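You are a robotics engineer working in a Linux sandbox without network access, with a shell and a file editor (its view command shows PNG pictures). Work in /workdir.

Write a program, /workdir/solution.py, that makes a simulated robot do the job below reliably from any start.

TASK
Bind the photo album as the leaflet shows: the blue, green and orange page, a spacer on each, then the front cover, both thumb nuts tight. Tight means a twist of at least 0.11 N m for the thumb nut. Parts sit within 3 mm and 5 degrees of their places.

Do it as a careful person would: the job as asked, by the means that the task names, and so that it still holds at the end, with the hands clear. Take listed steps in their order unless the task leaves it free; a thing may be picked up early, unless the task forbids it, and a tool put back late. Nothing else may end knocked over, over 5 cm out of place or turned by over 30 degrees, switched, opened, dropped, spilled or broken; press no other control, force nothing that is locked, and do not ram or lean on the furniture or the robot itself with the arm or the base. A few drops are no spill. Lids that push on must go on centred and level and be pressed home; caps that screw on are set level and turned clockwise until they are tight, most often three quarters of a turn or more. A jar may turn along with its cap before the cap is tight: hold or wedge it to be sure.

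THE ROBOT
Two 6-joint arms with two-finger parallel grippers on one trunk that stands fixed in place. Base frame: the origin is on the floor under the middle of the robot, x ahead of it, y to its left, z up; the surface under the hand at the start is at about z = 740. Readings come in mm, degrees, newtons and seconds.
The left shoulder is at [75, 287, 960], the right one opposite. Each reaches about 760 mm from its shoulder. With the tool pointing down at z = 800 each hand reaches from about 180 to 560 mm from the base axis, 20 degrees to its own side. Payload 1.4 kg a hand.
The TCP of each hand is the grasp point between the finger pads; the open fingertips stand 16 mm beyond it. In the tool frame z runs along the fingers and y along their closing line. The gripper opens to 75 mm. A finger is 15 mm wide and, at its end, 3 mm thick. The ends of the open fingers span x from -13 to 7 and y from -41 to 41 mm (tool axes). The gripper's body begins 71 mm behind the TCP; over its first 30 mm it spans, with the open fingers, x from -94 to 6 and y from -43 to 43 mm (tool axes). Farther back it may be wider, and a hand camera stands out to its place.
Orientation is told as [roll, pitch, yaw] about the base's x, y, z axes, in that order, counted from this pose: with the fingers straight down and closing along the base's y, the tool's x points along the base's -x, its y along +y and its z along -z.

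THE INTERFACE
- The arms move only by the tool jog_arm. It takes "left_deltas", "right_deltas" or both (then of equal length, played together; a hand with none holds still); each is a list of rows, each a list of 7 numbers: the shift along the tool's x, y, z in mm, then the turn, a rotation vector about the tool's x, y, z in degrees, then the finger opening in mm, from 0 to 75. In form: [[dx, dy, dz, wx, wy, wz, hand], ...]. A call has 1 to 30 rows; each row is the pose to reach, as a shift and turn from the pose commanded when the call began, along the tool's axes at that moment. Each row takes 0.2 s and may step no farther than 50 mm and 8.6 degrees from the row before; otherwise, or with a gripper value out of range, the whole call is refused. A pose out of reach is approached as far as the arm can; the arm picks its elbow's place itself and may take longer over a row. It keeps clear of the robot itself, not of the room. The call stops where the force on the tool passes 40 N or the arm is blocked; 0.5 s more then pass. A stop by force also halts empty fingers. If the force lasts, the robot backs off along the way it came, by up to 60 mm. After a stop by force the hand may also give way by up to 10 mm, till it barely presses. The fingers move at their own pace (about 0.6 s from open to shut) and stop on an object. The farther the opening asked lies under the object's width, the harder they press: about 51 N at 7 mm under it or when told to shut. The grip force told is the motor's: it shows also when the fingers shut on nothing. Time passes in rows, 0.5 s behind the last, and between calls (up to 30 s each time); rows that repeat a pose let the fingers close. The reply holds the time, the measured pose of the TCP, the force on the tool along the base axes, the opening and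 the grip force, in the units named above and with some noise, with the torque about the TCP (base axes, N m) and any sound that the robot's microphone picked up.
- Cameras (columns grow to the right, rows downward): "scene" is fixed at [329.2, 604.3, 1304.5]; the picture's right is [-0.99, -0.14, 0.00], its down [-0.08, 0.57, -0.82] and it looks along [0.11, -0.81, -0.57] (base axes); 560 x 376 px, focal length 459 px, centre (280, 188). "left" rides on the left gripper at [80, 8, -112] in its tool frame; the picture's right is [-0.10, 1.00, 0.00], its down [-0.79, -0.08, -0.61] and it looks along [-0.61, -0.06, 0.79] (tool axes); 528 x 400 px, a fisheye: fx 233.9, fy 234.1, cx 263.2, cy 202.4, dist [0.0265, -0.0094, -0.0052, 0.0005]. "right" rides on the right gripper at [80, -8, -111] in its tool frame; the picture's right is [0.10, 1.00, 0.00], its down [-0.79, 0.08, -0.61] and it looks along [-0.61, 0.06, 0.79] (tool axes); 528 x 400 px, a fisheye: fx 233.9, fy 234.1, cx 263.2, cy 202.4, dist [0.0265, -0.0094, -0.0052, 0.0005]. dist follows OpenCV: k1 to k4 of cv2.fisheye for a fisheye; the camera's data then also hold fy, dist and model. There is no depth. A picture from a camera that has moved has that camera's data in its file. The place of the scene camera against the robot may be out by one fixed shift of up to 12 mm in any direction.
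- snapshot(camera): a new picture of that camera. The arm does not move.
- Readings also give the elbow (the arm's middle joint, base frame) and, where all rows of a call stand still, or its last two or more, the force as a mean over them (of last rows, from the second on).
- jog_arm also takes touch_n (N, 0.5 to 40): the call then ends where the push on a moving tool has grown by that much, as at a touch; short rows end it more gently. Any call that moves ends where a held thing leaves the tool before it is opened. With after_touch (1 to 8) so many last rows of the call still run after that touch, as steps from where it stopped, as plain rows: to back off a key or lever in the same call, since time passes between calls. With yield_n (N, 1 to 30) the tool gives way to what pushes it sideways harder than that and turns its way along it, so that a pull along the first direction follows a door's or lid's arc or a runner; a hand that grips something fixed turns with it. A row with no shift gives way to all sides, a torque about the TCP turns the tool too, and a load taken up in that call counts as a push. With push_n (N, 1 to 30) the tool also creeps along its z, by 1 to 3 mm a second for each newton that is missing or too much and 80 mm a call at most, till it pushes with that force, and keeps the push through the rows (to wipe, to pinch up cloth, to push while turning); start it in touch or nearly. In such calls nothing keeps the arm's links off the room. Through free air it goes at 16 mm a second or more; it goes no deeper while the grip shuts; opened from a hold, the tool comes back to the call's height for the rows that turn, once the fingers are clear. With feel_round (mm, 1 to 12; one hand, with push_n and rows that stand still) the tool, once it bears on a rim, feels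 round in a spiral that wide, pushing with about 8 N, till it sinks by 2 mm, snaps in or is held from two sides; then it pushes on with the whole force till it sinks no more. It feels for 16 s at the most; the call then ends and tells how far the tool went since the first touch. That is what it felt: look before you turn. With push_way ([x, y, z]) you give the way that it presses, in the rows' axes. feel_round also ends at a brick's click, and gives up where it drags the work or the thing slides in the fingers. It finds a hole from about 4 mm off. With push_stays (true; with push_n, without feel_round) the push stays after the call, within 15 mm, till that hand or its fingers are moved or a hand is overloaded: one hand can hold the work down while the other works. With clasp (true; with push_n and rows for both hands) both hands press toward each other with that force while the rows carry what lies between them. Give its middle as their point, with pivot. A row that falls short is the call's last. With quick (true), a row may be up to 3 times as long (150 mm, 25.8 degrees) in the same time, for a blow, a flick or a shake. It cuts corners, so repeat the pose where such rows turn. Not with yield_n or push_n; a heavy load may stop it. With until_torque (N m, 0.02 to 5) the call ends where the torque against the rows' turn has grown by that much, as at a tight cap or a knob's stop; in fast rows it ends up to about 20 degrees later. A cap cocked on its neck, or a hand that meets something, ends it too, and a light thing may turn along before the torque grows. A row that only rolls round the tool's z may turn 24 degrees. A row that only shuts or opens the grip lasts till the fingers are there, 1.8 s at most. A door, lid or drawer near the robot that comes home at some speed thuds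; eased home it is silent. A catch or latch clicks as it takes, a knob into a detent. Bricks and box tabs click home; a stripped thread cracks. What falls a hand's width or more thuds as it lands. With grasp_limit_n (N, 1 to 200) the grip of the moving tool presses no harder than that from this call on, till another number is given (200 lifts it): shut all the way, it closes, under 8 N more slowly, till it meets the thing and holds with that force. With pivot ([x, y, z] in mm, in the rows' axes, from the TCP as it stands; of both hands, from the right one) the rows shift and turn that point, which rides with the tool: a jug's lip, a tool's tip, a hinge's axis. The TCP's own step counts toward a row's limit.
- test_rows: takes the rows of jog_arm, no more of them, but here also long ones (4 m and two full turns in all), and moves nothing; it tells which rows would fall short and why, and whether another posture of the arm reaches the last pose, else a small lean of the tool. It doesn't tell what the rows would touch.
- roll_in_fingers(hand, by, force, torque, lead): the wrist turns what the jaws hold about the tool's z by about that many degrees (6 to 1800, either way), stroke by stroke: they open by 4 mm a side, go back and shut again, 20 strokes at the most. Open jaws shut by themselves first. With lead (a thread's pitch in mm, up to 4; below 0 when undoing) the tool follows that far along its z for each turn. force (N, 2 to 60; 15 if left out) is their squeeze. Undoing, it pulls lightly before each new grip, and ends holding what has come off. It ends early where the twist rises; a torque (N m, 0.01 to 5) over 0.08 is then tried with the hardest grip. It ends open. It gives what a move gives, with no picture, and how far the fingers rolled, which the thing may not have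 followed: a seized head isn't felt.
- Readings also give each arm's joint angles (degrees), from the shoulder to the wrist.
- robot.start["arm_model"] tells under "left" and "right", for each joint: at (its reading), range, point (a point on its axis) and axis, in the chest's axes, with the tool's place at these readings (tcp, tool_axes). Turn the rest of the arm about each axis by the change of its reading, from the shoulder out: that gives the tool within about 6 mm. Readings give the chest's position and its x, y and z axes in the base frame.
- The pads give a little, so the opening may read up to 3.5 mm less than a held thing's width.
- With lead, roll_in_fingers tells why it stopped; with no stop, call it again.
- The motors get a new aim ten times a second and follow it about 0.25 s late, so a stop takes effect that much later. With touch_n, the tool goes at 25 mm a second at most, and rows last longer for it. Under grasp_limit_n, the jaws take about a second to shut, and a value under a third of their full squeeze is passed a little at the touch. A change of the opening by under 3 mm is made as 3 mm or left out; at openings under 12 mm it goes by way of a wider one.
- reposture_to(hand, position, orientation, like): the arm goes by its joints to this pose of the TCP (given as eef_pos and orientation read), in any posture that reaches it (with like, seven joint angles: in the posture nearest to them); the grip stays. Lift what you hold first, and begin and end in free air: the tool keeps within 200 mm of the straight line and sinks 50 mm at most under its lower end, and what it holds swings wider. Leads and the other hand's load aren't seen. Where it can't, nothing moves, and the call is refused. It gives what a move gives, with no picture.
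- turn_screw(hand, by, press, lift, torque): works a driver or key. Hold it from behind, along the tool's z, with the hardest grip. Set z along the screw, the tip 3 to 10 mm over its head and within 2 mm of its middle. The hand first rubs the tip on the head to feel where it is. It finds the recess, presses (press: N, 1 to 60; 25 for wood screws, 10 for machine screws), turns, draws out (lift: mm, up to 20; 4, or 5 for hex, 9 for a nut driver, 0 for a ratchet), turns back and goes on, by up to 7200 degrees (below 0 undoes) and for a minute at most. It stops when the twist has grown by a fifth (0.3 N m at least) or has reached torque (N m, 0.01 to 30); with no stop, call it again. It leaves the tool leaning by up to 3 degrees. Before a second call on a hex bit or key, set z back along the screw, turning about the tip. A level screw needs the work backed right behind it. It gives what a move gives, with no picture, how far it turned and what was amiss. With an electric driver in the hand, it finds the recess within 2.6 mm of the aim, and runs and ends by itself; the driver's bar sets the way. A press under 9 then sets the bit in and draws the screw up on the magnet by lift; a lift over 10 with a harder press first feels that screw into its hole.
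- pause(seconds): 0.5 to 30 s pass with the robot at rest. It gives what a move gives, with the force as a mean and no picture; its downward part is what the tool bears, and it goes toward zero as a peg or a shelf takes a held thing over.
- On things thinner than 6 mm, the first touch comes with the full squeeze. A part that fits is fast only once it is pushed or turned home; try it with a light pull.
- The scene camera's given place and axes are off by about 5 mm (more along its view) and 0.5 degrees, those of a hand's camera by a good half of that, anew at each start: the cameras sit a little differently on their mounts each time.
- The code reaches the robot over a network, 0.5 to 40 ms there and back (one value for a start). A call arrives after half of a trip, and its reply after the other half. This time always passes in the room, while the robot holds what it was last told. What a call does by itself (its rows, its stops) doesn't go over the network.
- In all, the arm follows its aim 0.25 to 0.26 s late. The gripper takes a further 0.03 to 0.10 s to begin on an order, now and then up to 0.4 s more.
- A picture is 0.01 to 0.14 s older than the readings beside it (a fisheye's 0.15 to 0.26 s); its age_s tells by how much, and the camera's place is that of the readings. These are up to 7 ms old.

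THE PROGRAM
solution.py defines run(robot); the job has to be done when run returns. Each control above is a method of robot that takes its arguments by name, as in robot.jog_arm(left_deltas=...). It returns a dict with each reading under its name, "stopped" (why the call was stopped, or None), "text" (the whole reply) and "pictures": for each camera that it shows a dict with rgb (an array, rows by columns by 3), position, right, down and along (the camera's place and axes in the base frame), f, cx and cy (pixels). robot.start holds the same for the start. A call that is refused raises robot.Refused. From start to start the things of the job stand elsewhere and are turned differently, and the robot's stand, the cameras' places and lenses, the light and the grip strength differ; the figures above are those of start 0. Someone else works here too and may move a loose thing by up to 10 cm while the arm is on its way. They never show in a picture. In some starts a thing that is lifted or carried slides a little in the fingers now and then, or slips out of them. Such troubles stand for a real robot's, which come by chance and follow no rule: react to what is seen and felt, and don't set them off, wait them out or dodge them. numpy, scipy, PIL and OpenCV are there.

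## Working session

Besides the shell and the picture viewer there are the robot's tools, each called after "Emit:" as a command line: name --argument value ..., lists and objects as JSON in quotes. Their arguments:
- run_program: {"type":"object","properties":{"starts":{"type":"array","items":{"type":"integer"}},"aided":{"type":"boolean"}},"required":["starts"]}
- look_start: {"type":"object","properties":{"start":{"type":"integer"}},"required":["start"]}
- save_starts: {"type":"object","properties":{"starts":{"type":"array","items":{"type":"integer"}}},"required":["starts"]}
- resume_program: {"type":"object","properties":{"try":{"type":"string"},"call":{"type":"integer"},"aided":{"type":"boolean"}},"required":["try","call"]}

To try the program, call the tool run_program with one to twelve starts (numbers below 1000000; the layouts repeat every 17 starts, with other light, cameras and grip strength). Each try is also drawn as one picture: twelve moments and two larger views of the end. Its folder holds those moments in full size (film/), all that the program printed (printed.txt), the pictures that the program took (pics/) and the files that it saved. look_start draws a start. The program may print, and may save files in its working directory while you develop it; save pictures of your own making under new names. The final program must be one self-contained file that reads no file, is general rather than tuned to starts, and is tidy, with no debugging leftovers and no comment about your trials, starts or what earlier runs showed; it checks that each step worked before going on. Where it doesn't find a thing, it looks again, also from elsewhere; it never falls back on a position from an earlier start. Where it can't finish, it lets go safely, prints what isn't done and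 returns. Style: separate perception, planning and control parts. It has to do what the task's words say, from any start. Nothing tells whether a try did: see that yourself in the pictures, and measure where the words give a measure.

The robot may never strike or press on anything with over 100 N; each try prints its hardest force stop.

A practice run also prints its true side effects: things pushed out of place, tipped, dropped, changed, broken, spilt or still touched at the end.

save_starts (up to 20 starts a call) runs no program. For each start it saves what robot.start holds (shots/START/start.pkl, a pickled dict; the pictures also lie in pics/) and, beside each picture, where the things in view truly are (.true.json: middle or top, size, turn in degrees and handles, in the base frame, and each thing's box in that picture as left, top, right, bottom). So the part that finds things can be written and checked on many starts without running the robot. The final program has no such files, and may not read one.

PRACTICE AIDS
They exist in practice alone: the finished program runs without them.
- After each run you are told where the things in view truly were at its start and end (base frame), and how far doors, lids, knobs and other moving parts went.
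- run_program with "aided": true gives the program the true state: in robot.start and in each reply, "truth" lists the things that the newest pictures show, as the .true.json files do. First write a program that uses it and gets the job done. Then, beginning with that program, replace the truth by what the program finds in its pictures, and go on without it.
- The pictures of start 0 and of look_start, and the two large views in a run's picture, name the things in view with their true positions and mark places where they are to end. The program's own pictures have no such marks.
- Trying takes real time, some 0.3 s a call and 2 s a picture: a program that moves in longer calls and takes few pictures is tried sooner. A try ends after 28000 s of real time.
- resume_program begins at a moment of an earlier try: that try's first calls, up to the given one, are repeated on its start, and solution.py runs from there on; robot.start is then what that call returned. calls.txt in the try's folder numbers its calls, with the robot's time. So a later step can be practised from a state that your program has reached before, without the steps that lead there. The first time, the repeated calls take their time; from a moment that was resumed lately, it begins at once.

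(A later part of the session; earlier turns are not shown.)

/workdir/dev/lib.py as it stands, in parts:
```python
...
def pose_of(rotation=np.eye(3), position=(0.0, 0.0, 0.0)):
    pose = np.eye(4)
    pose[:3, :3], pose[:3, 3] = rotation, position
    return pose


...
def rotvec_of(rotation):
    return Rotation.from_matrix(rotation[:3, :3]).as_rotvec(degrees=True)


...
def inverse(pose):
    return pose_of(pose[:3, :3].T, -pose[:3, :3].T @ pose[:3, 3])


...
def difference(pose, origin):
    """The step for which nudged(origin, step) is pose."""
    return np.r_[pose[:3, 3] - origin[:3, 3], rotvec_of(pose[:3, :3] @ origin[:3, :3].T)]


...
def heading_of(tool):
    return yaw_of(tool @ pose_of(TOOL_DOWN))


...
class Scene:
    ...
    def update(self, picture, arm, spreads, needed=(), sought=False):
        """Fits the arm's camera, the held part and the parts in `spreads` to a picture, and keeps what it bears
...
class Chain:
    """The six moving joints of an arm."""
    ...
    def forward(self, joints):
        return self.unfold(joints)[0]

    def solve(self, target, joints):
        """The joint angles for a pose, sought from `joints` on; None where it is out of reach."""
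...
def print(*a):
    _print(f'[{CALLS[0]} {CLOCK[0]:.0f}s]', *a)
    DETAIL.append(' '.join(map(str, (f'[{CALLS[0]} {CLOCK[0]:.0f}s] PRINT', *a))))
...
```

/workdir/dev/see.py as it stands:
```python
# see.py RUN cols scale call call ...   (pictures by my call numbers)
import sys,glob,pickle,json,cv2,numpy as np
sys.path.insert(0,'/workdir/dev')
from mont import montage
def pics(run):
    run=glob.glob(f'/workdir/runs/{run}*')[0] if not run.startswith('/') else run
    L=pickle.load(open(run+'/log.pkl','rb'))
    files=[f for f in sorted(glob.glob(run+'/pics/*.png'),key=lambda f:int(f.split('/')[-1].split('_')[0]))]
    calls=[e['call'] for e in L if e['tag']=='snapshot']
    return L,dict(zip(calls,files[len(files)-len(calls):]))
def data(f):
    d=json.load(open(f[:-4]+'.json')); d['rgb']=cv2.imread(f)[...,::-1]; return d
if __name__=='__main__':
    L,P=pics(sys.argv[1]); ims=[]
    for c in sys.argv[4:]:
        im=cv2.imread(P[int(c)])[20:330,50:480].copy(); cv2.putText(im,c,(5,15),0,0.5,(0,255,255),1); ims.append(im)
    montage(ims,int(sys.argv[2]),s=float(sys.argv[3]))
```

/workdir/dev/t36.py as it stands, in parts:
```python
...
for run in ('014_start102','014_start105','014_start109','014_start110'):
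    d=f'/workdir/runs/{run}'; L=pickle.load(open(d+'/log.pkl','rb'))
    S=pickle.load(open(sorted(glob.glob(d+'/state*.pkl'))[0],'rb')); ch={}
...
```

```bash
cd /workdir/dev; export OMP_NUM_THREADS=1; cat > t41.py <<'E'
from ana import *
import sys
for run,a,b in (('015_start173',283,316),('015_start176',271,305),('015_start186',258,296),('015_start179',292,345)):
    L,P=pics(run); print(run)
    for i,e in enumerate(L):
        if a<=e['call']<=b and e['tag']=='jog':
            r=e['reply']; s=e['side']
            nuts=[(t['centre'],t['yaw'],t['tilt']) for t in r.get('truth',[]) if 'nut' in t['name'] and t['centre'][2]>770]
            print(e['call'],e['pose'][:3,3],round(heading_of(e['pose'])),'op',e['opening'],'F',r[s+'_wrist_force'],'g',r[s+'_grip_force'],nuts)
E
python t41.py | cut -c8-
```

```text
015_start173
283 [379.12 147.58 816.34] -89 op 18.7 F [0.6, -0.3, 1.7] g 58.1 [([381.0, 145.0, 803.0], 180.0, 0)]
284 [378.82 147.57 816.33] -89 op 33.7 F [-0.7, -0.6, -0.6] g 0.0 [([381.0, 145.0, 803.0], 180.0, 0)]
285 [379.91 146.5  850.52] -89 op 33.7 F [-0.7, 0.3, -0.9] g 0.1 [([381.0, 145.0, 803.0], 180.0, 0)]
287 [376.8  149.51 845.4 ] 60 op 33.7 F [0.1, 0.5, 0.2] g 0.1 [([381.0, 145.0, 803.0], 180.0, 0)]
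289 [386.38 146.52 826.7 ] 60 op 33.7 F [0.2, 0.5, 8.0] g 0.0 [([381.0, 145.0, 803.0], 180.0, 0)]
291 [384.76 145.16 827.25] 54 op 33.7 F [-0.8, 1.1, 13.5] g 0.0 [([381.0, 145.0, 803.0], 178.0, 0)]
292 [383.89 143.79 827.16] 48 op 33.7 F [0.0, 0.6, 11.4] g 0.1 [([381.0, 144.0, 803.0], 177.0, 0)]
293 [377.79 149.29 827.11] 48 op 0.0 F [0.2, 1.6, 11.7] g 44.5 [([381.0, 144.0, 803.0], 174.0, 0)]
294 [378.11 149.47 827.23] 40 op 0.0 F [0.7, 2.1, 13.7] g 44.5 [([382.0, 144.0, 803.0], 166.0, 0)]
295 [377.95 149.46 827.08] 32 op 0.0 F [-0.2, 1.9, 13.0] g 44.6 [([382.0, 144.0, 803.0], 159.0, 0)]
296 [378.35 149.43 827.32] 24 op 0.0 F [0.0, 0.0, 11.6] g 44.7 [([382.0, 144.0, 803.0], 151.0, 0)]
297 [378.45 149.32 827.3 ] 17 op 0.0 F [-0.3, 1.1, 12.6] g 44.4 [([382.0, 144.0, 803.0], 144.0, 0)]
298 [378.79 149.34 827.44] 8 op 0.0 F [1.5, 0.8, 12.6] g 44.5 [([381.0, 144.0, 803.0], 135.0, 0)]
299 [378.79 149.24 827.35] 8 op 0.0 F [0.1, 0.7, 12.3] g 44.2 [([381.0, 144.0, 803.0], 135.0, 0)]
300 [379.81 143.66 827.47] 8 op 12.0 F [-0.6, 1.1, 13.5] g 0.1 [([381.0, 144.0, 803.0], 136.0, 0)]
301 [375.28 144.84 834.39] 9 op 12.0 F [0.0, 0.5, -0.6] g 0.1 [([382.0, 144.0, 803.0], 136.0, 0)]
302 [374.77 152.43 837.01] 60 op 32.0 F [0.7, -0.6, -0.2] g 0.0 [([382.0, 144.0, 803.0], 136.0, 0)]
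304 [375.78 150.44 810.6 ] 60 op 31.9 F [-0.7, 0.1, 6.0] g 0.1 [([382.0, 144.0, 803.0], 136.0, 0)]
306 [376.84 151.84 810.85] 54 op 31.9 F [-0.9, 1.6, 4.5] g 0.1 [([382.0, 144.0, 803.0], 136.0, 0)]
307 [378.25 153.04 811.11] 48 op 31.9 F [-0.5, 1.5, 5.2] g 0.1 [([382.0, 144.0, 803.0], 136.0, 0)]
308 [381.1  150.89 810.78] 48 op 18.9 F [-0.1, 0.8, 4.9] g 57.6 [([381.0, 144.0, 803.0], 136.0, 0)]
309 [381.51 150.76 810.81] 40 op 18.9 F [0.0, 0.3, 5.7] g 58.0 [([381.0, 144.0, 803.0], 128.0, 0)]
310 [381.38 150.18 810.84] 32 op 18.9 F [0.0, 1.0, 3.6] g 58.3 [([381.0, 144.0, 803.0], 120.0, 0)]
311 [381.48 149.94 810.88] 24 op 18.9 F [0.0, 0.4, 2.6] g 58.0 [([381.0, 144.0, 803.0], 112.0, 0)]
312 [382.02 149.25 810.93] 16 op 18.9 F [-0.1, 0.6, 4.3] g 58.0 [([381.0, 144.0, 803.0], 104.0, 0)]
313 [381.44 149.26 810.89] 8 op 19.0 F [-0.7, -1.2, 3.6] g 57.5 [([381.0, 144.0, 803.0], 96.0, 0)]
314 [379.29 150.64 810.66] 60 op 30.0 F [-0.8, 0.1, 4.4] g 0.1 [([381.0, 144.0, 803.0], 96.0, 0)]
315 [378.2  147.25 812.59] -88 op 18.6 F [0.2, 0.5, -3.1] g 57.8 [([380.0, 143.0, 804.0], -52.0, 0)]
316 [380.72 148.73 812.98] 60 op 29.6 F [1.5, -0.8, -0.6] g 0.2 [([381.0, 144.0, 803.0], -52.0, 0)]
015_start176
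271 [283.04 140.59 817.71] -32 op 18.5 F [-0.8, -1.1, -1.0] g 51.9 [([281.0, 143.0, 803.0], -128.0, 0)]
272 [283.01 139.66 815.41] -32 op 33.7 F [0.2, -0.4, 0.0] g 0.1 [([281.0, 143.0, 803.0], -128.0, 0)]
273 [282.58 140.48 849.3 ] -32 op 33.7 F [-0.5, -1.3, -0.8] g 0.0 [([281.0, 143.0, 803.0], -128.0, 0)]
275 [ 269.86 -398.96  960.64] -20 op 33.7 F [-0.5, 0.4, -0.2] g 0.1 [([281.0, 143.0, 803.0], -128.0, 0)]
276 [282.86 141.25 847.53] 45 op 32.0 F [-0.4, 0.6, 0.6] g 0.0 [([281.0, 143.0, 803.0], -128.0, 0)]
278 [288.05 137.35 826.12] 45 op 32.0 F [-0.5, 0.8, 10.1] g 0.0 [([281.0, 143.0, 803.0], -128.0, 0)]
280 [287.38 135.81 826.08] 39 op 32.0 F [-1.0, 1.8, 19.8] g 0.5 [([281.0, 143.0, 803.0], -133.0, 0)]
281 [286.82 135.34 826.22] 33 op 32.0 F [1.2, 1.7, 19.9] g 0.4 [([281.0, 143.0, 803.0], -139.0, 0)]
282 [284.43 139.25 826.14] 33 op 0.0 F [0.3, 2.4, 17.7] g 39.3 [([281.0, 143.0, 803.0], -148.0, 0)]
283 [284.18 139.24 826.02] 25 op 0.0 F [-0.3, 2.8, 18.8] g 39.7 [([281.0, 143.0, 803.0], -156.0, 0)]
284 [284.07 138.87 825.86] 17 op 0.0 F [-2.1, 1.3, 18.0] g 39.3 [([281.0, 143.0, 803.0], -164.0, 0)]
285 [283.68 138.49 825.86] 9 op 0.0 F [0.3, 2.1, 18.6] g 39.1 [([281.0, 143.0, 803.0], -172.0, 0)]
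286 [283.09 138.36 825.98] 1 op 0.0 F [0.4, 1.2, 17.9] g 39.3 [([281.0, 143.0, 803.0], -180.0, 0)]
287 [282.66 138.23 825.94] -7 op 0.0 F [-0.6, 2.7, 18.3] g 38.8 [([281.0, 143.0, 803.0], 172.0, 0)]
288 [282.75 138.22 826.04] -7 op 0.0 F [-0.7, 2.6, 17.8] g 39.2 [([281.0, 143.0, 803.0], 172.0, 0)]
289 [282.39 133.53 826.2 ] -7 op 11.9 F [0.7, -0.6, 16.7] g 0.0 [([281.0, 143.0, 803.0], 175.0, 0)]
290 [277.34 135.75 838.27] -7 op 11.9 F [0.7, 0.3, 0.1] g 0.0 [([281.0, 143.0, 803.0], 175.0, 0)]
291 [279.7  145.1  838.04] 45 op 32.0 F [1.2, -0.4, 0.2] g 0.1 [([281.0, 143.0, 803.0], 175.0, 0)]
293 [280.08 143.62 810.12] 45 op 32.0 F [0.3, 1.7, 7.2] g 0.1 [([281.0, 143.0, 803.0], 175.0, 0)]
295 [281.68 143.7  811.11] 39 op 31.7 F [-1.0, 3.3, 6.7] g 0.1 [([281.0, 143.0, 803.0], 175.0, 0)]
296 [283.54 143.94 811.15] 33 op 31.7 F [-0.9, 2.1, 6.2] g 0.1 [([281.0, 143.0, 803.0], 175.0, 0)]
297 [285.29 142.09 811.16] 33 op 18.8 F [0.7, 2.6, 6.2] g 52.4 [([281.0, 143.0, 803.0], 175.0, 0)]
298 [285.5  141.74 811.11] 25 op 18.8 F [0.2, 1.7, 5.2] g 51.9 [([281.0, 143.0, 803.0], 168.0, 0)]
299 [285.68 141.22 811.07] 18 op 18.8 F [0.8, 0.8, 5.2] g 51.6 [([281.0, 143.0, 803.0], 160.0, 0)]
300 [285.67 140.7  811.02] 9 op 18.8 F [-0.3, 1.2, 4.8] g 52.0 [([281.0, 143.0, 803.0], 152.0, 0)]
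301 [285.88 140.22 811.15] 2 op 18.8 F [0.4, 0.9, 6.2] g 52.2 [([281.0, 143.0, 803.0], 144.0, 0)]
302 [285.6  139.75 811.08] -7 op 18.8 F [-1.0, 0.9, 5.3] g 52.6 [([281.0, 143.0, 803.0], 136.0, 0)]
303 [278.26 139.21 811.28] 45 op 30.0 F [1.3, -1.6, 5.1] g 0.2 [([281.0, 143.0, 803.0], 136.0, 0)]
304 [285.15 143.41 812.  ] -134 op 19.1 F [0.0, 2.2, 2.5] g 52.1 [([281.0, 144.0, 803.0], -42.0, 0)]
305 [268.85 136.38 811.76] 44 op 30.0 F [-0.4, -1.9, 4.4] g 0.0 [([281.0, 144.0, 803.0], 54.0, 0)]
015_start186
258 [273.07  90.32 815.77] -32 op 33.7 F [0.2, 0.5, 0.5] g 0.0 [([281.0, 94.0, 803.0], -98.0, 0)]
259 [274.05  91.79 850.02] -32 op 33.7 F [-0.1, -0.1, -0.6] g 0.0 [([281.0, 94.0, 803.0], -98.0, 0)]
261 [ 268.71 -397.27  962.66] -20 op 33.7 F [-0.8, -0.1, 0.0] g 0.0 [([281.0, 94.0, 803.0], -98.0, 0)]
262 [273.58  92.3  847.77] 45 op 32.2 F [-0.3, 0.5, 0.1] g 0.0 [([281.0, 94.0, 803.0], -98.0, 0)]
264 [279.27  87.48 826.84] 45 op 32.2 F [-0.2, 1.1, 10.1] g 0.2 [([281.0, 94.0, 803.0], -98.0, 0)]
266 [277.51  86.71 827.44] 39 op 32.2 F [0.6, 1.5, 18.8] g 0.1 [([281.0, 94.0, 803.0], -98.0, 0)]
267 [275.96  85.39 827.5 ] 33 op 32.2 F [0.0, 1.2, 18.3] g 0.0 [([281.0, 94.0, 803.0], -98.0, 0)]
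268 [271.72  90.98 827.49] 33 op 0.0 F [-0.2, 1.9, 17.7] g 40.4 [([281.0, 93.0, 803.0], -104.0, 0)]
269 [271.8   91.17 827.47] 25 op 0.0 F [-0.9, 2.2, 17.8] g 40.4 [([281.0, 93.0, 803.0], -111.0, 0)]
270 [271.84  91.38 827.32] 17 op 0.0 F [0.0, 2.5, 17.7] g 39.8 [([281.0, 93.0, 803.0], -119.0, 0)]
271 [271.99  91.57 827.27] 9 op 0.0 F [0.2, 3.0, 18.2] g 40.4 [([281.0, 93.0, 803.0], -127.0, 0)]
272 [272.13  91.48 827.57] 1 op 0.0 F [1.0, 1.5, 17.6] g 40.1 [([281.0, 93.0, 803.0], -135.0, 0)]
273 [272.27  91.7  827.6 ] -7 op 0.0 F [-0.3, 1.3, 16.9] g 39.8 [([281.0, 93.0, 803.0], -143.0, 0)]
274 [272.27  91.7  827.6 ] -7 op 0.0 F [-1.0, 2.5, 15.9] g 40.2 [([281.0, 93.0, 803.0], -143.0, 0)]
275 [271.99  88.23 827.58] -7 op 11.8 F [0.3, -0.2, 17.7] g 0.1 [([281.0, 93.0, 803.0], -144.0, 0)]
276 [264.84  92.47 835.59] -7 op 11.8 F [0.5, -0.4, -0.2] g 0.1 [([281.0, 93.0, 803.0], -144.0, 0)]
277 [270.48  95.71 836.75] 45 op 31.8 F [0.4, 0.5, -0.4] g 0.1 [([281.0, 93.0, 803.0], -144.0, 0)]
279 [271.7   92.7  810.48] 45 op 31.8 F [0.8, 0.6, 8.5] g 0.1 [([281.0, 93.0, 803.0], -144.0, 0)]
281 [272.87  92.48 811.47] 39 op 31.8 F [-1.7, 1.5, 6.0] g 0.0 [([281.0, 93.0, 803.0], -144.0, 0)]
282 [273.42  93.   811.48] 33 op 31.8 F [-0.6, 0.4, 5.9] g 0.0 [([281.0, 93.0, 803.0], -144.0, 0)]
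283 [274.95  91.48 811.57] 33 op 18.9 F [-0.1, 0.8, 5.6] g 53.0 [([281.0, 93.0, 803.0], -144.0, 0)]
284 [274.83  91.37 811.54] 26 op 18.9 F [-0.1, 0.0, 4.5] g 53.2 [([281.0, 93.0, 803.0], -151.0, 0)]
285 [274.76  91.35 811.52] 18 op 18.9 F [1.1, -0.2, 5.1] g 53.0 [([281.0, 93.0, 803.0], -159.0, 0)]
286 [274.7   91.34 811.58] 10 op 18.9 F [0.3, 0.0, 5.0] g 53.2 [([281.0, 93.0, 803.0], -167.0, 0)]
287 [274.72  91.06 811.46] 2 op 18.9 F [-0.1, 1.5, 5.2] g 53.2 [([281.0, 93.0, 803.0], -175.0, 0)]
288 [274.65  90.81 811.57] -6 op 18.9 F [0.3, 0.2, 4.7] g 52.7 [([281.0, 93.0, 803.0], 177.0, 0)]
289 [273.67  93.87 811.45] 45 op 30.0 F [0.9, -0.8, 6.6] g 0.3 [([280.0, 93.0, 803.0], 177.0, 0)]
290 [272.88  90.62 811.43] -134 op 18.9 F [0.4, -0.8, 6.6] g 53.0 [([280.0, 94.0, 803.0], -2.0, 0)]
291 [260.4   85.78 811.99] 44 op 29.6 F [-2.3, -1.0, 3.9] g 0.1 [([281.0, 95.0, 803.0], 28.0, 0)]
292 [283.94 102.62 811.78] -134 op 17.4 F [2.5, 1.2, 6.3] g 53.0 [([281.0, 94.0, 802.0], -153.0, 0)]
293 [240.78  85.84 811.11] 42 op 30.3 F [-4.8, -4.4, 4.9] g 0.1 [([282.0, 94.0, 802.0], -119.0, 0)]
294 [269.38 108.07 807.11] -135 op 0.0 F [0.6, 0.7, 1.9] g 39.6 [([281.0, 94.0, 802.0], -152.0, 0)]
295 [269.28 108.18 806.9 ] -135 op 0.0 F [0.9, 1.8, 3.1] g 39.6 [([281.0, 94.0, 802.0], -152.0, 0)]
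296 [264.99 113.01 806.92] -135 op 11.8 F [-0.3, 2.5, 5.1] g 0.1 [([281.0, 93.0, 802.0], -154.0, 0)]
015_start179
292 [392.03 134.32 815.36] -91 op 34.5 F [0.5, -1.0, 0.4] g 0.0 [([382.0, 144.0, 803.0], 68.0, 0)]
293 [393.15 134.19 849.15] -91 op 34.5 F [-0.4, 0.6, -0.6] g 0.1 [([382.0, 144.0, 803.0], 68.0, 0)]
295 [391.31 136.88 849.34] 60 op 31.3 F [-0.1, 0.2, 0.4] g 0.0 [([382.0, 144.0, 803.0], 68.0, 0)]
297 [398.05 132.69 826.57] 60 op 31.6 F [0.6, 1.5, 9.5] g 0.7 [([382.0, 144.0, 803.0], 68.0, 0)]
299 [397.32 132.84 826.58] 54 op 31.3 F [-0.4, 1.0, 13.3] g 0.1 [([382.0, 144.0, 803.0], 68.0, 0)]
300 [395.57 130.44 826.94] 48 op 31.3 F [-0.2, 0.8, 13.5] g 0.0 [([382.0, 144.0, 803.0], 67.0, 0)]
301 [388.01 133.96 826.72] 48 op 0.0 F [-0.3, 1.3, 9.9] g 38.2 [([382.0, 144.0, 803.0], 62.0, 0)]
302 [387.66 134.2  826.54] 40 op 0.0 F [-1.6, 0.5, 12.9] g 38.8 [([382.0, 144.0, 803.0], 62.0, 0)]
303 [386.94 134.38 826.31] 32 op 0.0 F [-0.8, 1.2, 12.4] g 38.4 [([382.0, 144.0, 803.0], 62.0, 0)]
304 [386.51 134.75 826.38] 24 op 0.0 F [-1.3, 1.2, 12.9] g 38.9 [([382.0, 144.0, 803.0], 62.0, 0)]
305 [386.62 135.47 826.63] 16 op 0.0 F [-0.6, 0.9, 14.2] g 38.4 [([382.0, 144.0, 803.0], 53.0, 0)]
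306 [386.53 136.02 826.68] 8 op 0.0 F [-1.5, 0.8, 13.4] g 38.5 [([382.0, 144.0, 803.0], 45.0, 0)]
307 [386.52 136.01 826.67] 8 op 0.0 F [-0.7, 1.2, 12.9] g 38.1 [([382.0, 144.0, 803.0], 45.0, 0)]
308 [387.42 134.54 826.51] 8 op 11.9 F [-0.9, 1.2, 12.6] g 0.0 [([382.0, 144.0, 803.0], 45.0, 0)]
309 [381.3  136.07 836.49] 8 op 11.9 F [0.5, 0.1, -0.1] g 0.1 [([382.0, 144.0, 803.0], 45.0, 0)]
310 [386.07 140.42 835.69] 60 op 31.9 F [-0.3, 0.7, -0.2] g 0.0 [([382.0, 144.0, 803.0], 45.0, 0)]
312 [389.95 137.98 809.49] 60 op 31.9 F [-0.5, 0.8, 6.1] g 0.1 [([382.0, 144.0, 803.0], 45.0, 0)]
314 [390.31 138.13 810.74] 54 op 31.9 F [1.5, 0.8, 3.6] g 0.1 [([382.0, 144.0, 803.0], 45.0, 0)]
315 [390.78 138.83 810.66] 48 op 31.9 F [-1.0, -1.0, 2.9] g 0.1 [([382.0, 144.0, 803.0], 45.0, 0)]
316 [392.09 137.28 810.88] 48 op 18.8 F [0.5, 1.5, 3.1] g 56.0 [([380.0, 145.0, 803.0], 45.0, 0)]
317 [392.25 137.   810.77] 40 op 18.8 F [-0.4, 1.8, 4.5] g 55.9 [([380.0, 145.0, 803.0], 38.0, 0)]
318 [392.61 137.28 810.57] 33 op 18.8 F [0.2, -0.4, 4.0] g 56.5 [([380.0, 145.0, 803.0], 30.0, 0)]
319 [393.01 136.59 810.75] 24 op 18.8 F [-0.2, 0.6, 4.7] g 55.3 [([380.0, 145.0, 803.0], 22.0, 0)]
320 [392.29 136.2  810.49] 16 op 18.8 F [-1.3, 0.8, 3.9] g 56.5 [([380.0, 145.0, 803.0], 13.0, 0)]
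321 [392.88 136.12 810.97] 8 op 18.8 F [0.7, 1.1, 5.0] g 56.1 [([380.0, 145.0, 803.0], 6.0, 0)]
322 [389.73 137.9  811.1 ] 59 op 29.9 F [0.0, 0.9, 3.4] g 0.1 [([380.0, 145.0, 803.0], 6.0, 0)]
323 [390.84 136.91 811.61] -107 op 18.6 F [-0.5, 1.3, -0.9] g 56.4 [([380.0, 144.0, 803.0], -162.0, 0)]
324 [392.65 135.6  812.1 ] 60 op 30.4 F [0.7, 0.1, 0.4] g 0.0 [([380.0, 144.0, 803.0], -162.0, 0)]
325 [392.23 135.14 812.69] 54 op 30.4 F [-1.9, 0.6, 0.0] g 0.0 [([380.0, 144.0, 803.0], -162.0, 0)]
326 [395.89 135.43 813.99] 49 op 30.4 F [0.3, 0.3, 0.2] g 0.0 [([380.0, 144.0, 803.0], -162.0, 0)]
327 [393.51 136.31 813.27] 48 op 18.3 F [-0.6, 0.9, -0.4] g 56.1 [([382.0, 143.0, 803.0], -162.0, 0)]
328 [392.97 135.6  813.37] 41 op 17.4 F [-1.4, 0.2, -0.9] g 55.6 [([382.0, 143.0, 803.0], -162.0, 0)]
329 [393.35 135.92 813.2 ] 33 op 17.4 F [0.2, -0.2, 2.4] g 56.2 [([381.0, 144.0, 803.0], -170.0, 0)]
330 [394.13 135.74 813.36] 25 op 17.4 F [1.4, 0.4, 0.1] g 56.0 [([382.0, 144.0, 803.0], -178.0, 0)]
331 [394.   135.44 813.24] 17 op 17.4 F [0.7, 1.4, -0.7] g 55.8 [([382.0, 144.0, 803.0], 175.0, 0)]
332 [394.2  135.49 813.3 ] 9 op 17.4 F [-0.5, 1.8, 0.9] g 56.4 [([382.0, 144.0, 803.0], 166.0, 0)]
333 [392.07 134.57 812.79] 60 op 30.4 F [1.3, -0.8, -0.7] g 0.0 [([382.0, 144.0, 803.0], 166.0, 0)]
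334 [392.43 136.07 813.23] -119 op 17.7 F [1.1, 0.4, 0.3] g 56.0 [([381.0, 144.0, 802.0], -6.0, 0)]
335 [392.06 135.53 812.55] 60 op 29.6 F [2.1, -1.0, -0.4] g 0.0 [([381.0, 144.0, 802.0], -6.0, 0)]
336 [391.96 135.2  812.52] -119 op 17.4 F [0.3, -0.8, 1.9] g 56.0 [([381.0, 144.0, 802.0], 175.0, 0)]
337 [392.83 135.93 812.72] 61 op 29.6 F [1.0, -0.7, -0.4] g 0.0 [([381.0, 144.0, 802.0], 175.0, 0)]
338 [392.78 135.86 812.66] -119 op 17.4 F [2.3, -0.2, 1.0] g 56.5 [([382.0, 144.0, 802.0], -5.0, 0)]
339 [392.14 135.49 812.39] 60 op 29.6 F [0.6, 0.6, -0.4] g 0.0 [([382.0, 144.0, 802.0], -5.0, 0)]
340 [391.74 135.42 813.41] -22 op 17.7 F [0.8, 0.7, 0.9] g 56.4 [([382.0, 144.0, 801.0], -88.0, 0)]
341 [391.64 135.53 813.32] -22 op 17.7 F [0.5, -0.5, 0.0] g 55.5 [([382.0, 144.0, 801.0], -88.0, 0)]
342 [390.35 136.55 812.1 ] -22 op 29.6 F [-0.3, 0.7, 0.7] g 0.2 [([382.0, 144.0, 801.0], -88.0, 0)]
343 [389.51 136.51 846.27] -22 op 29.6 F [0.1, 0.0, -0.9] g 0.0 [([382.0, 144.0, 801.0], -88.0, 0)]
344 [391.92 137.92 846.43] 60 op 32.5 F [1.4, 0.2, -0.3] g 0.0 [([382.0, 144.0, 801.0], -88.0, 0)]
```

```bash
cd /workdir/dev; export OMP_NUM_THREADS=1; cat > t42.py <<'E'
from ana import *
L,P=pics('015_start186')
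for i,e in enumerate(L):
    if 277<=e['call']<=296 and e['tag']=='jog':
        r=e['reply']; s=e['side']
        print(e['call'],e['rows'],'j',e['joints'].round(1),'j-aim',(e['joints']-e['aim']).round(2))
        if e['call'] in (291,293): print(r['text'][:900])
E
python t42.py | cut -c8-; cd ../runs; cut -c1-260 015_start186/detail.txt | sed -n '/put on nut1/,/tighten nut1/p' | grep -v candidate | head -50
```

```text
277 12 j [ 33.6  17.7 119.5  45.9  88.8  79. ] j-aim [ 0.57  1.59  1.   -0.68  0.87  0.35]
279 13 j [ 33.6  21.1 121.9  39.3  88.2  79. ] j-aim [ 0.52 -0.34  0.22  0.3   0.81  0.44]
281 3 j [ 33.4  22.  120.6  39.6  87.6  73.3] j-aim [ 0.05 -0.1   0.51  0.08  0.16  0.76]
282 3 j [ 33.5  23.  119.2  40.4  87.6  67.3] j-aim [-0.1   0.03  0.23  0.47  0.07  0.53]
283 2 j [ 33.6  23.  119.2  39.9  87.6  67.4] j-aim [-0.06 -0.03  0.25 -0.03  0.06  0.6 ]
284 3 j [ 34.   23.8 117.9  40.2  87.5  60.4] j-aim [-0.15 -0.25  0.55 -0.35  0.06  1.15]
285 3 j [ 34.5  24.8 116.3  40.8  87.5  52.6] j-aim [-0.17 -0.15  0.45 -0.21 -0.04  0.75]
286 3 j [ 35.2  25.7 115.   41.3  87.6  45.3] j-aim [-0.14 -0.15  0.46 -0.19  0.12  0.8 ]
287 3 j [ 36.   26.5 113.8  41.7  87.6  38.1] j-aim [-0.13 -0.12  0.48 -0.22  0.11  0.82]
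288 3 j [ 36.9  27.1 112.7  42.1  87.6  31.2] j-aim [-0.12 -0.08  0.43 -0.15  0.16  1.04]
289 4 j [ 32.8  21.  122.2  38.7  87.2  78. ] j-aim [-0.27  0.46  0.22  0.12 -0.23 -0.75]
290 12 j [ 50.   21.3 121.9  38.7  88.  -83.6] j-aim [ 0.04  0.81 -0.24  0.18  0.43  1.24]
291 10 j [ 33.9  21.4 122.3  39.5  84.3  78.1] j-aim [ 0.88  0.8   0.35  0.88 -3.15 -0.68]
t: 566.9
f_pos: [265.6, 90.1, 809.8]
ientation: [1.9, 6.2, 44.4]
ist_force: [-2.3, -1.0, 3.9]
_torque: [-0.01, -0.04, -0.04]
ening: 29.6
ip_force: 0.1
int angles: [33.9, 21.3, 0.0, 122.3, 39.5, 84.3, 78.1]
bow: [156.1, 235.1, 1206.1]
ef_pos: [298.2, -386.9, 962.9]
rientation: [4.0, 2.3, -20.4]
rist_force: [0.6, 0.7, -1.0]
t_torque: [0.01, 0.04, 0.03]
pening: 33.7
rip_force: 0.0
oint angles: [-22.3, 7.9, 0.0, 100.5, 74.0, 86.1, -1.9]
lbow: [112.1, -321.2, 1221.0]
ints allow a turn about the tool's z of: [210.0, -30.0]
osition: [-0.1, -0.1, 960.1]
xes: [[1.0, 0.0, 0.0001], [0.0, 1.0, 0.0], [-0.0001, 0.0, 1.0]]
292 12 j [ 49.1  21.7 122.2  38.5  91.9 -84.1] j-aim [-0.88  1.21  0.09 -0.04  4.32  0.77]
293 10 j [ 35.1  21.7 123.   41.5  82.1  77.5] j-aim [ 2.03  1.13  1.05  2.91 -5.35 -1.25]
t: 575.0
f_pos: [246.3, 89.2, 809.7]
ientation: [4.4, 9.0, 43.2]
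ist_force: [-4.8, -4.4, 4.9]
_torque: [0.04, -0.14, -0.19]
ening: 30.3
ip_force: 0.1
int angles: [35.1, 21.7, 0.0, 123.0, 41.6, 82.1, 77.5]
bow: [155.9, 231.7, 1205.0]
ef_pos: [298.2, -387.0, 962.9]
rientation: [4.0, 2.3, -20.4]
rist_force: [0.0, 0.8, -0.8]
t_torque: [0.0, -0.04, 0.01]
pening: 33.7
rip_force: 0.1
oint angles: [-22.3, 7.9, 0.0, 100.5, 74.0, 86.0, -1.9]
lbow: [112.1, -321.2, 1221.0]
ints allow a turn about the tool's z of: [210.0, -30.0]
osition: [-0.1, -0.2, 960.1]
xes: [[1.0, 0.0, 0.0002], [0.0, 1.0, 0.0001], [-0.0002, -0.0001, 1.0]]
294 12 j [ 50.   22.  122.9  40.4  90.5 -84.3] j-aim [-0.03  1.52  0.86  1.86  2.92  0.6 ]
295 2 j [ 50.   22.  123.   40.4  90.5 -84.2] j-aim [-0.04  1.54  0.89  1.81  2.91  0.7 ]
296 2 j [ 49.9  22.1 123.1  41.7  90.2 -84.1] j-aim [-0.08  1.56  0.97  3.19  2.65  0.76]
[212 418s] ===== put on nut1
[214 421s]   look r cam [ 0.   1.9  0.2  0.5 -0.5  0.2] room 757 0.6
[216 425s]   look r cam [-0.8 -0.   0.3  0.   0.  -0.3] room 644 0.55
[218 429s]   look r cam [ 0.5 -0.5  0.3 -0.2  0.1 -0.1] room 847 0.69
[218 429s] found nut1 [ 273.19 -278.79  749.  ] 0.0 0.0 moved [ 16.18 -11.12   0.     0.     0.     2.33]
[218 429s] carry right 1.07 direct [274.2   90.19 793.  ] 57.45 lean 7.0 heading 0.0 57.45
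[220 438s]   look r cam [-0.1  0.   0.7  0.1  0.1  0.4] room 749 0.59 | nut1 [ 0.5 -0.1 -0.   0.   0.  -0. ] [48.    0.75  0.98  0.92] 
[220 438s] grasp miss [55.72 54.09 -3.37 -0.05 -0.98  0.53]
[222 442s]   look r cam [-0.5 -0.   0.2 -0.  -0.   0. ] room 768 0.56 | nut1 [-0.1 -0.1 -0.  -0.  -0.  -0. ] [48.    0.75  0.98  0.91] 
[222 442s] grasp miss [56.41 49.19 -2.35  1.   -2.74  0.17]
[224 445s]   look r cam [ 0.3  0.3 -0.3  0.  -0.  -0. ] room 769 0.56 | nut1 [ 0.3  0.2 -0.   0.   0.  -0. ] [47.    0.71  0.98  0.91] 
[224 445s] grasp miss [54.09 42.7  -2.16  1.44 -3.52  0.13]
[226 449s]   look r cam [-0.2  0.1  0.2 -0.  -0.1  0. ] room 791 0.56 | nut1 [ 0.   0.2 -0.   0.   0.  -0. ] [48.    0.82  0.98  0.92] 
[226 449s] grasp miss [45.36 34.15  0.01  1.09 -3.13  0.21]
[226 449s] PRINT Trying to put on nut1: the fingers do not get round nut1
[229 454s] ===== put on nut1
[229 454s] carry right 1.06 direct [274.2   90.19 793.  ] 57.45 lean 7.0 heading -0.0 57.45
[231 460s]   look r cam [ 0.1  0.2  0.3 -0.1 -0.1 -0. ] room 793 0.54 | nut1 [ 0.1  0.2 -0.   0.   0.   0. ] [48.    0.79  0.98  0.92] 
[231 460s] grasp miss [38.74 26.27  1.59  0.96 -2.94  0.16]
[233 464s]   look r cam [-0.1 -0.4 -0.4  0.1  0.   0. ] room 750 0.54 | nut1 [-0.1 -0.  -0.   0.  -0.   0. ] [49.    0.75  0.98  0.92] 
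[233 464s] grasp miss [31.86 17.24  3.09  0.6  -2.77  0.04]
[235 467s]   look r cam [-0.2  0.3  0.2 -0.  -0.   0. ] room 738 0.53 | nut1 [ 0.2  0.1 -0.   0.  -0.   0. ] [50.    0.7   0.97  0.91] 
[235 467s] grasp miss [23.89  8.76  5.1   0.3  -2.71  0.02]
[237 471s]   look r cam [ 0.7  0.2  0.4  0.1 -0.4  0.1] room 775 0.54 | nut1 [ 0.  -0.3 -0.   0.   0.  -0. ] [49.    0.78  0.97  0.91] 
[237 471s] grasp miss [16.24  2.76  6.2   0.33 -2.11  0.21]
[237 471s] PRINT Trying to put on nut1: the fingers do not get round nut1
[240 476s] ===== put on nut1
[240 476s] carry right 1.06 direct [274.2   90.19 793.  ] 57.45 lean 7.0 heading -0.0 57.45
[242 481s]   look r cam [-0.5 -0.2 -0.6  0.   0.3 -0.1] room 769 0.53 | nut1 [-0.2 -0.1 -0.  -0.   0.   0. ] [49.    0.79  0.96  0.87] 
[242 481s] grasp miss [ 4.83 -0.27  2.29 -0.01 -0.44 -0.25]
[244 484s]   look r cam [-0.1 -0.2  0.  -0.2 -0.1 -0. ] room 743 0.52 | nut1 [-0. -0. -0. -0.  0. -0.] [50.    0.76  0.96  0.83] 
[244 484s] grasp miss [ 0.71 -0.02  0.1  -0.2  -0.29 -0.06]
[246 488s]   look r cam [ 0.7 -0.2  0.1  0.2  0.2  0. ] room 591 0.47 | nut1 [ 0.3  0.1 -0.  -0.   0.  -0. ] [50.    0.63  0.94  0.61] 
[246 488s] grasp miss [-0.61  0.34 -0.67  0.21  0.18  0.1 ]
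[247 489s] closed 17.8
[248 489s]   look r cam [-0.1  0.1 -0.2 -0.  -0.1 -0.1] room 496 0.46
[252 500s]   look r cam [ 1.  -0.5  0.2 -0.7  0.8  0.2] room 625 0.68 | back [ 0.  -0.1  0.   0.   0.  -0.1] [52.    0.57  0.91  0.78]  | nut1 [ 0.2  0.3  0.  -0.   0.   0. ] [26.    0.49  0.88  0.7 ] 
[254 504s]   look r cam [-0.4 -0.1  0.2  0.1  0.  -0.1] room 637 0.67 | nut1 [ 0.1  0.3  0.  -0.   0.  -0. ] [26.    0.52  0.89  0.66] 
[254 504s] holes [0.02 0.16 4.99] slid [0. 0. 0. 0. 0. 0.]
[256 507s]   look r cam [ 0.1 -0.2 -0.   0.  -0.1  0.1] room 614 0.67 | nut1 [ 0. -0. -0. -0.  0.  0.] [26.    0.55  0.86  0.64] 
[256 507s] in [ 0.16  0.74 -2.01]
[260 514s]   look r cam [-0.6  0.7 -0.4 -0.5 -0.  -0.1] room 770 0.7 | nut1 [ 0.   0.1  0.1 -0.   0.  -0. ] [50.    0.86  0.98  0.76]  | back [0. 0. 0. 0. 0. 0.] [0.   0.   0.76 0.75] UNSEEN
[260 514s] placed [0.03 0.07 4.12]
[260 514s] checkpoint
[260 514s] ===== tighten nut1
```

```bash
cd /workdir/dev; export OMP_NUM_THREADS=1; cat > t43.py <<'E'
from ana import *
import re,collections
L,P=pics('015_start186')
for i,e in enumerate(L):
    if 211<=e['call']<=223 and e['tag']=='jog':
        r=e['reply']; s=e['side']
        print(e['call'],e['rows'],e['pose'][:3,3],'j',e['joints'].round(1),'j-aim',(e['joints']-e['aim']).round(2),[k for k in r if not k.startswith(('left','right'))])
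        print('   ',r['text'].split('\n')[0:2])
# all distinct non-reading lines
c=collections.Counter()
for run in sorted(glob.glob('/workdir/runs/015*')):
    L=pickle.load(open(run+'/log.pkl','rb'))
    for e in L:
        if e['tag']=='jog':
            for line in e['reply']['text'].split('\n'):
                if not re.match(r'(left|right)_|t:|chest',line): c[re.sub(r'[-\d.]+','#',line)[:200]]+=1
for k,v in c.most_common(): print(v,k)
E
python t43.py | cut -c8-
```

```text
211 7 [320.1   17.92 849.01] j [45.8 40.2 79.7 57.4 92.3 47.6] j-aim [-0.09  0.98 -0.83  0.45 -0.09 -0.18] ['stopped', 'text', 't', 'chest position', 'chest axes', 'truth']
    ['t: 417.6', 'left_eef_pos: [265.0, 397.5, 961.6]']
213 16 [ 177.61 -241.4   884.98] j [ 16.  -12.8 138.3  55.9  87.5  16.5] j-aim [10.78  6.03 -3.47 -3.81  0.4  10.99] ['stopped', 'text', 't', 'chest position', 'chest axes', 'truth']
    ['t: 421.2', 'left_eef_pos: [265.0, 397.5, 961.6]']
215 11 [ 145.3  -224.91  883.45] j [ 23.4 -19.8 143.7  57.3  87.9  23.8] j-aim [ 16.8   18.8   -8.01 -12.74   0.35  16.69] ['stopped', 'text', 't', 'chest position', 'chest axes', 'truth']
    ['t: 425.0', 'left_eef_pos: [264.9, 397.5, 961.6]']
217 9 [ 232.86 -147.38  883.1 ] j [ 31.7   7.3 120.   54.9  88.5  31.9] j-aim [  5.3   15.87 -14.58  -2.31   1.08   5.32] ['stopped', 'text', 't', 'chest position', 'chest axes', 'truth']
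    ['t: 429.2', 'left_eef_pos: [264.9, 397.6, 961.6]']
219 25 [ 329.82 -225.57  788.93] j [ 12.9  25.4 120.3  29.5  89.   12.8] j-aim [  9.05  10.07 -15.05   3.68   1.68   8.85] ['stopped', 'text', 't', 'chest position', 'chest axes', 'truth']
    ['t: 437.9', 'left_eef_pos: [264.9, 397.6, 961.6]']
221 14 [ 330.49 -229.7   790.16] j [ 11.6  23.9 122.3  27.   88.2  12. ] j-aim [  7.93   8.43 -12.89   1.36   0.68   7.86] ['stopped', 'text', 't', 'chest position', 'chest axes', 'truth']
    ['t: 441.5', 'left_eef_pos: [264.9, 397.6, 961.6]']
223 14 [ 327.67 -236.4   790.94] j [ 10.4  22.7 124.2  25.6  87.7  10.8] j-aim [  6.73   7.04 -10.98  -0.05   0.24   6.74] ['stopped', 'text', 't', 'chest position', 'chest axes', 'truth']
    ['t: 445.2', 'left_eef_pos: [264.9, 397.6, 961.6]']
1753 left joints allow a turn about the tool's z of: [#, #]
1209 right joints allow a turn about the tool's z of: [#, #]
121 stops so far: #, the hardest at # N
21 stopped in row # (left hand): the torque grew by the amount asked; the commanded pose is now the measured one
4 stopped in row # (right hand): the torque grew by the amount asked; the commanded pose is now the measured one
3 stopped in row # (left hand): the held thing left the tool; the commanded pose is now the measured one
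2 right hand out of reach, approached as far as the arm can: row # (row #: the arm would meet the robot's body; short by # mm and # degrees)
1 stopped in row # (right hand): the held thing left the tool; the commanded pose is now the measured one
1 stopped in row # (left hand): the force on the tool passed its limit at # N (the readings are from after the stop); the commanded pose is now the measured one
```

```bash
cd /workdir/dev; export OMP_NUM_THREADS=1; cat > t44.py <<'E'
from ana import *
run='/workdir/runs/015_start186'
L,P=pics(run)
st=pickle.load(open(run+'/state0.pkl','rb'))
ch=Chain.__new__(Chain); vars(ch).update(st['arms'][0]['chain'])
E=[e for e in L if e['tag']=='jog' and 288<=e['call']<=294]
for hyp in ('cmd','meas'):
    C=ch.forward(E[0]['aim'])
    for a,b in zip(E,E[1:]):
        S=inverse(ch.forward(a['aim']))@ch.forward(b['aim'])
        R=C[:3,:3] if hyp=='cmd' else ch.forward(a['joints'])[:3,:3]
        C=pose_of(R@S[:3,:3]@R.T@C[:3,:3],C[:3,3]+R@S[:3,3])
        j=ch.solve(C,b['aim'])
        print(hyp,b['call'],(b['joints']-j).round(2),difference(ch.forward(b['joints']),C), 'rot',rotvec_of(S).round(1))
E
python t44.py | cut -c8-; sed -n 1,3p ../runs/015_start186/calls.txt; sed -n 288,296p ../runs/015_start186/calls.txt
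```

```text
cmd 289 [-0.27  0.46  0.22  0.12 -0.23 -0.75] [-2.55  2.66 -2.67  0.21  0.78 -0.48] rot [  0.8  -0.4 -52.5]
cmd 290 [ 0.04  0.81 -0.24  0.18  0.43  1.24] [-0.65  2.29 -2.83  0.91  0.16  1.19] rot [   0.6   -1.2 -179.4]
cmd 291 [ 0.88  0.8   0.35  0.88 -3.15 -0.68] [-15.18  -5.95  -1.57  -1.55   3.4   -1.45] rot [ -0.6   1.2 179.4]
cmd 292 [-0.88  1.21  0.09 -0.04  4.32  0.77] [ 9.85 14.79 -2.93  3.78 -2.48  1.52] rot [   0.6   -1.2 -179.4]
cmd 293 [ 2.03  1.13  1.05  2.91 -5.35 -1.25] [-34.48  -6.85  -1.67  -1.71   7.15  -2.93] rot [ -0.6   1.2 179.4]
cmd 294 [-0.03  1.52  0.86  1.86  2.92  0.6 ] [-5.15 19.59 -7.13  5.15  0.47  0.47] rot [   0.6   -1.2 -179.4]
meas 289 [-0.4   0.54  0.18  0.16 -0.46 -0.88] [-2.55  2.69 -2.68  0.05  0.96 -0.47] rot [  0.8  -0.4 -52.5]
meas 290 [ 0.64 -0.17  1.33 -1.83  1.55  1.93] [-0.57  2.31 -2.82  0.61 -1.61  1.22] rot [   0.6   -1.2 -179.4]
meas 291 [-0.21  1.39 -0.    1.11 -5.12 -1.75] [-15.06  -5.86  -1.61  -2.94   4.89  -1.37] rot [ -0.6   1.2 179.4]
meas 292 [ 3.99 -0.38  3.37 -4.89 13.15  6.04] [ 10.27  15.    -3.03   8.15 -10.81   1.29] rot [   0.6   -1.2 -179.4]
meas 293 [ -7.9    4.49  -1.37   4.13 -22.87 -10.53] [-33.81  -6.37  -1.92 -13.17  20.68  -1.78] rot [ -0.6   1.2 179.4]
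meas 294 [ 15.2   -9.08  14.68 -17.96  29.96  19.74] [ -3.84  20.19  -7.47  19.6  -27.29  -1.76] rot [   0.6   -1.2 -179.4]
1 5.8 s jog_arm
2 8.0 s jog_arm
3 8.0 s snapshot
288 557.2 s jog_arm
289 558.7 s jog_arm
290 563.9 s jog_arm
291 566.9 s jog_arm
292 572.2 s jog_arm
293 575.0 s jog_arm
294 579.9 s jog_arm
295 580.9 s jog_arm
296 582.2 s jog_arm
```

```bash
cd /workdir/dev; export OMP_NUM_THREADS=1; cat > t45.py <<'E'
from ana import *
for run in sorted(glob.glob('/workdir/runs/01[45]*')):
    L=pickle.load(open(run+'/log.pkl','rb'))
    F=np.array([e['reply'][e['side']+'_wrist_force'] for e in L if e['tag']=='jog' and e['pose'][2,3]>832 and not e['reply']['stopped']])
    D=np.array([e['joints']-e['aim'] for e in L if e['tag']=='jog' and e['pose'][2,3]>832 and not e['reply']['stopped']])
    print(run[-12:],len(F),'mean',F.mean(0),'sd',F.std(0),'max',np.abs(F).max(0),'| drift p95',np.percentile(np.abs(D),95,0))
E
python t45.py | cut -c8-
```

```text
014_start102 37 mean [-0.15 -0.08 -0.37] sd [0.96 0.65 0.53] max [3.6 2.5 1.4] | drift p95 [0.26 1.03 1.08 0.7  0.34 0.41]
014_start105 73 mean [ 0.22  0.04 -0.48] sd [0.9  0.69 0.61] max [3.2 2.5 2. ] | drift p95 [0.2  1.1  0.98 0.86 0.23 0.38]
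014_start109 82 mean [ 0.16  0.02 -0.37] sd [0.76 0.48 0.54] max [2.5 1.1 1.5] | drift p95 [0.22 1.24 1.   0.9  0.31 0.34]
014_start110 33 mean [ 0.22  0.08 -0.29] sd [1.31 0.56 0.54] max [3.4 1.4 1.4] | drift p95 [  2.96   2.87   9.02  18.94  21.9  192.89]
015_start170 45 mean [ 0.11  0.11 -0.26] sd [0.84 0.76 0.62] max [2.  1.9 1.4] | drift p95 [0.25 1.02 1.15 0.86 0.34 0.37]
015_start173 64 mean [ 0.1   0.07 -0.35] sd [0.89 0.76 0.55] max [4.5 4.1 1.6] | drift p95 [0.48 1.14 1.14 1.01 0.41 0.64]
015_start174 50 mean [ 0.08  0.08 -0.38] sd [0.55 0.48 0.49] max [1.7 1.8 1.3] | drift p95 [0.39 0.72 0.79 0.68 0.47 0.61]
015_start175 40 mean [ 0.21  0.18 -0.3 ] sd [1.01 0.95 0.54] max [3.1 3.5 1.5] | drift p95 [0.33 0.82 0.81 0.58 0.37 0.57]
015_start176 54 mean [-0.06 -0.06 -0.28] sd [0.78 0.68 0.55] max [2.6 1.9 1.3] | drift p95 [0.36 1.07 0.9  0.78 0.39 0.57]
015_start177 54 mean [ 0.04 -0.04 -0.47] sd [0.68 0.63 0.62] max [2.2 1.7 1.6] | drift p95 [0.32 0.95 0.92 0.71 0.37 0.57]
015_start178 37 mean [-0.11 -0.16 -0.11] sd [0.65 0.61 0.41] max [1.8 1.6 0.9] | drift p95 [0.28 0.58 0.74 0.51 0.4  0.39]
015_start179 65 mean [ 0.06  0.05 -0.41] sd [0.88 0.68 0.61] max [2.6 2.9 1.6] | drift p95 [0.35 0.91 1.14 0.84 0.43 0.46]
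015_start181 104 mean [-0.18  0.03 -0.24] sd [0.67 0.66 0.6 ] max [2.  3.  1.9] | drift p95 [0.42 0.86 0.69 0.73 0.44 0.44]
015_start182 42 mean [-0.18 -0.09 -0.33] sd [0.93 0.62 0.57] max [3.5 1.6 1.5] | drift p95 [0.35 0.99 0.74 0.76 0.2  0.48]
015_start184 28 mean [-0.18  0.04 -0.2 ] sd [0.69 0.72 0.51] max [1.9 2.  1.3] | drift p95 [0.37 0.66 0.54 0.46 0.37 0.42]
015_start186 54 mean [ 0.15 -0.05 -0.38] sd [0.69 0.69 0.56] max [1.6 1.8 1.6] | drift p95 [3.79 5.14 4.71 1.75 0.78 3.79]
```

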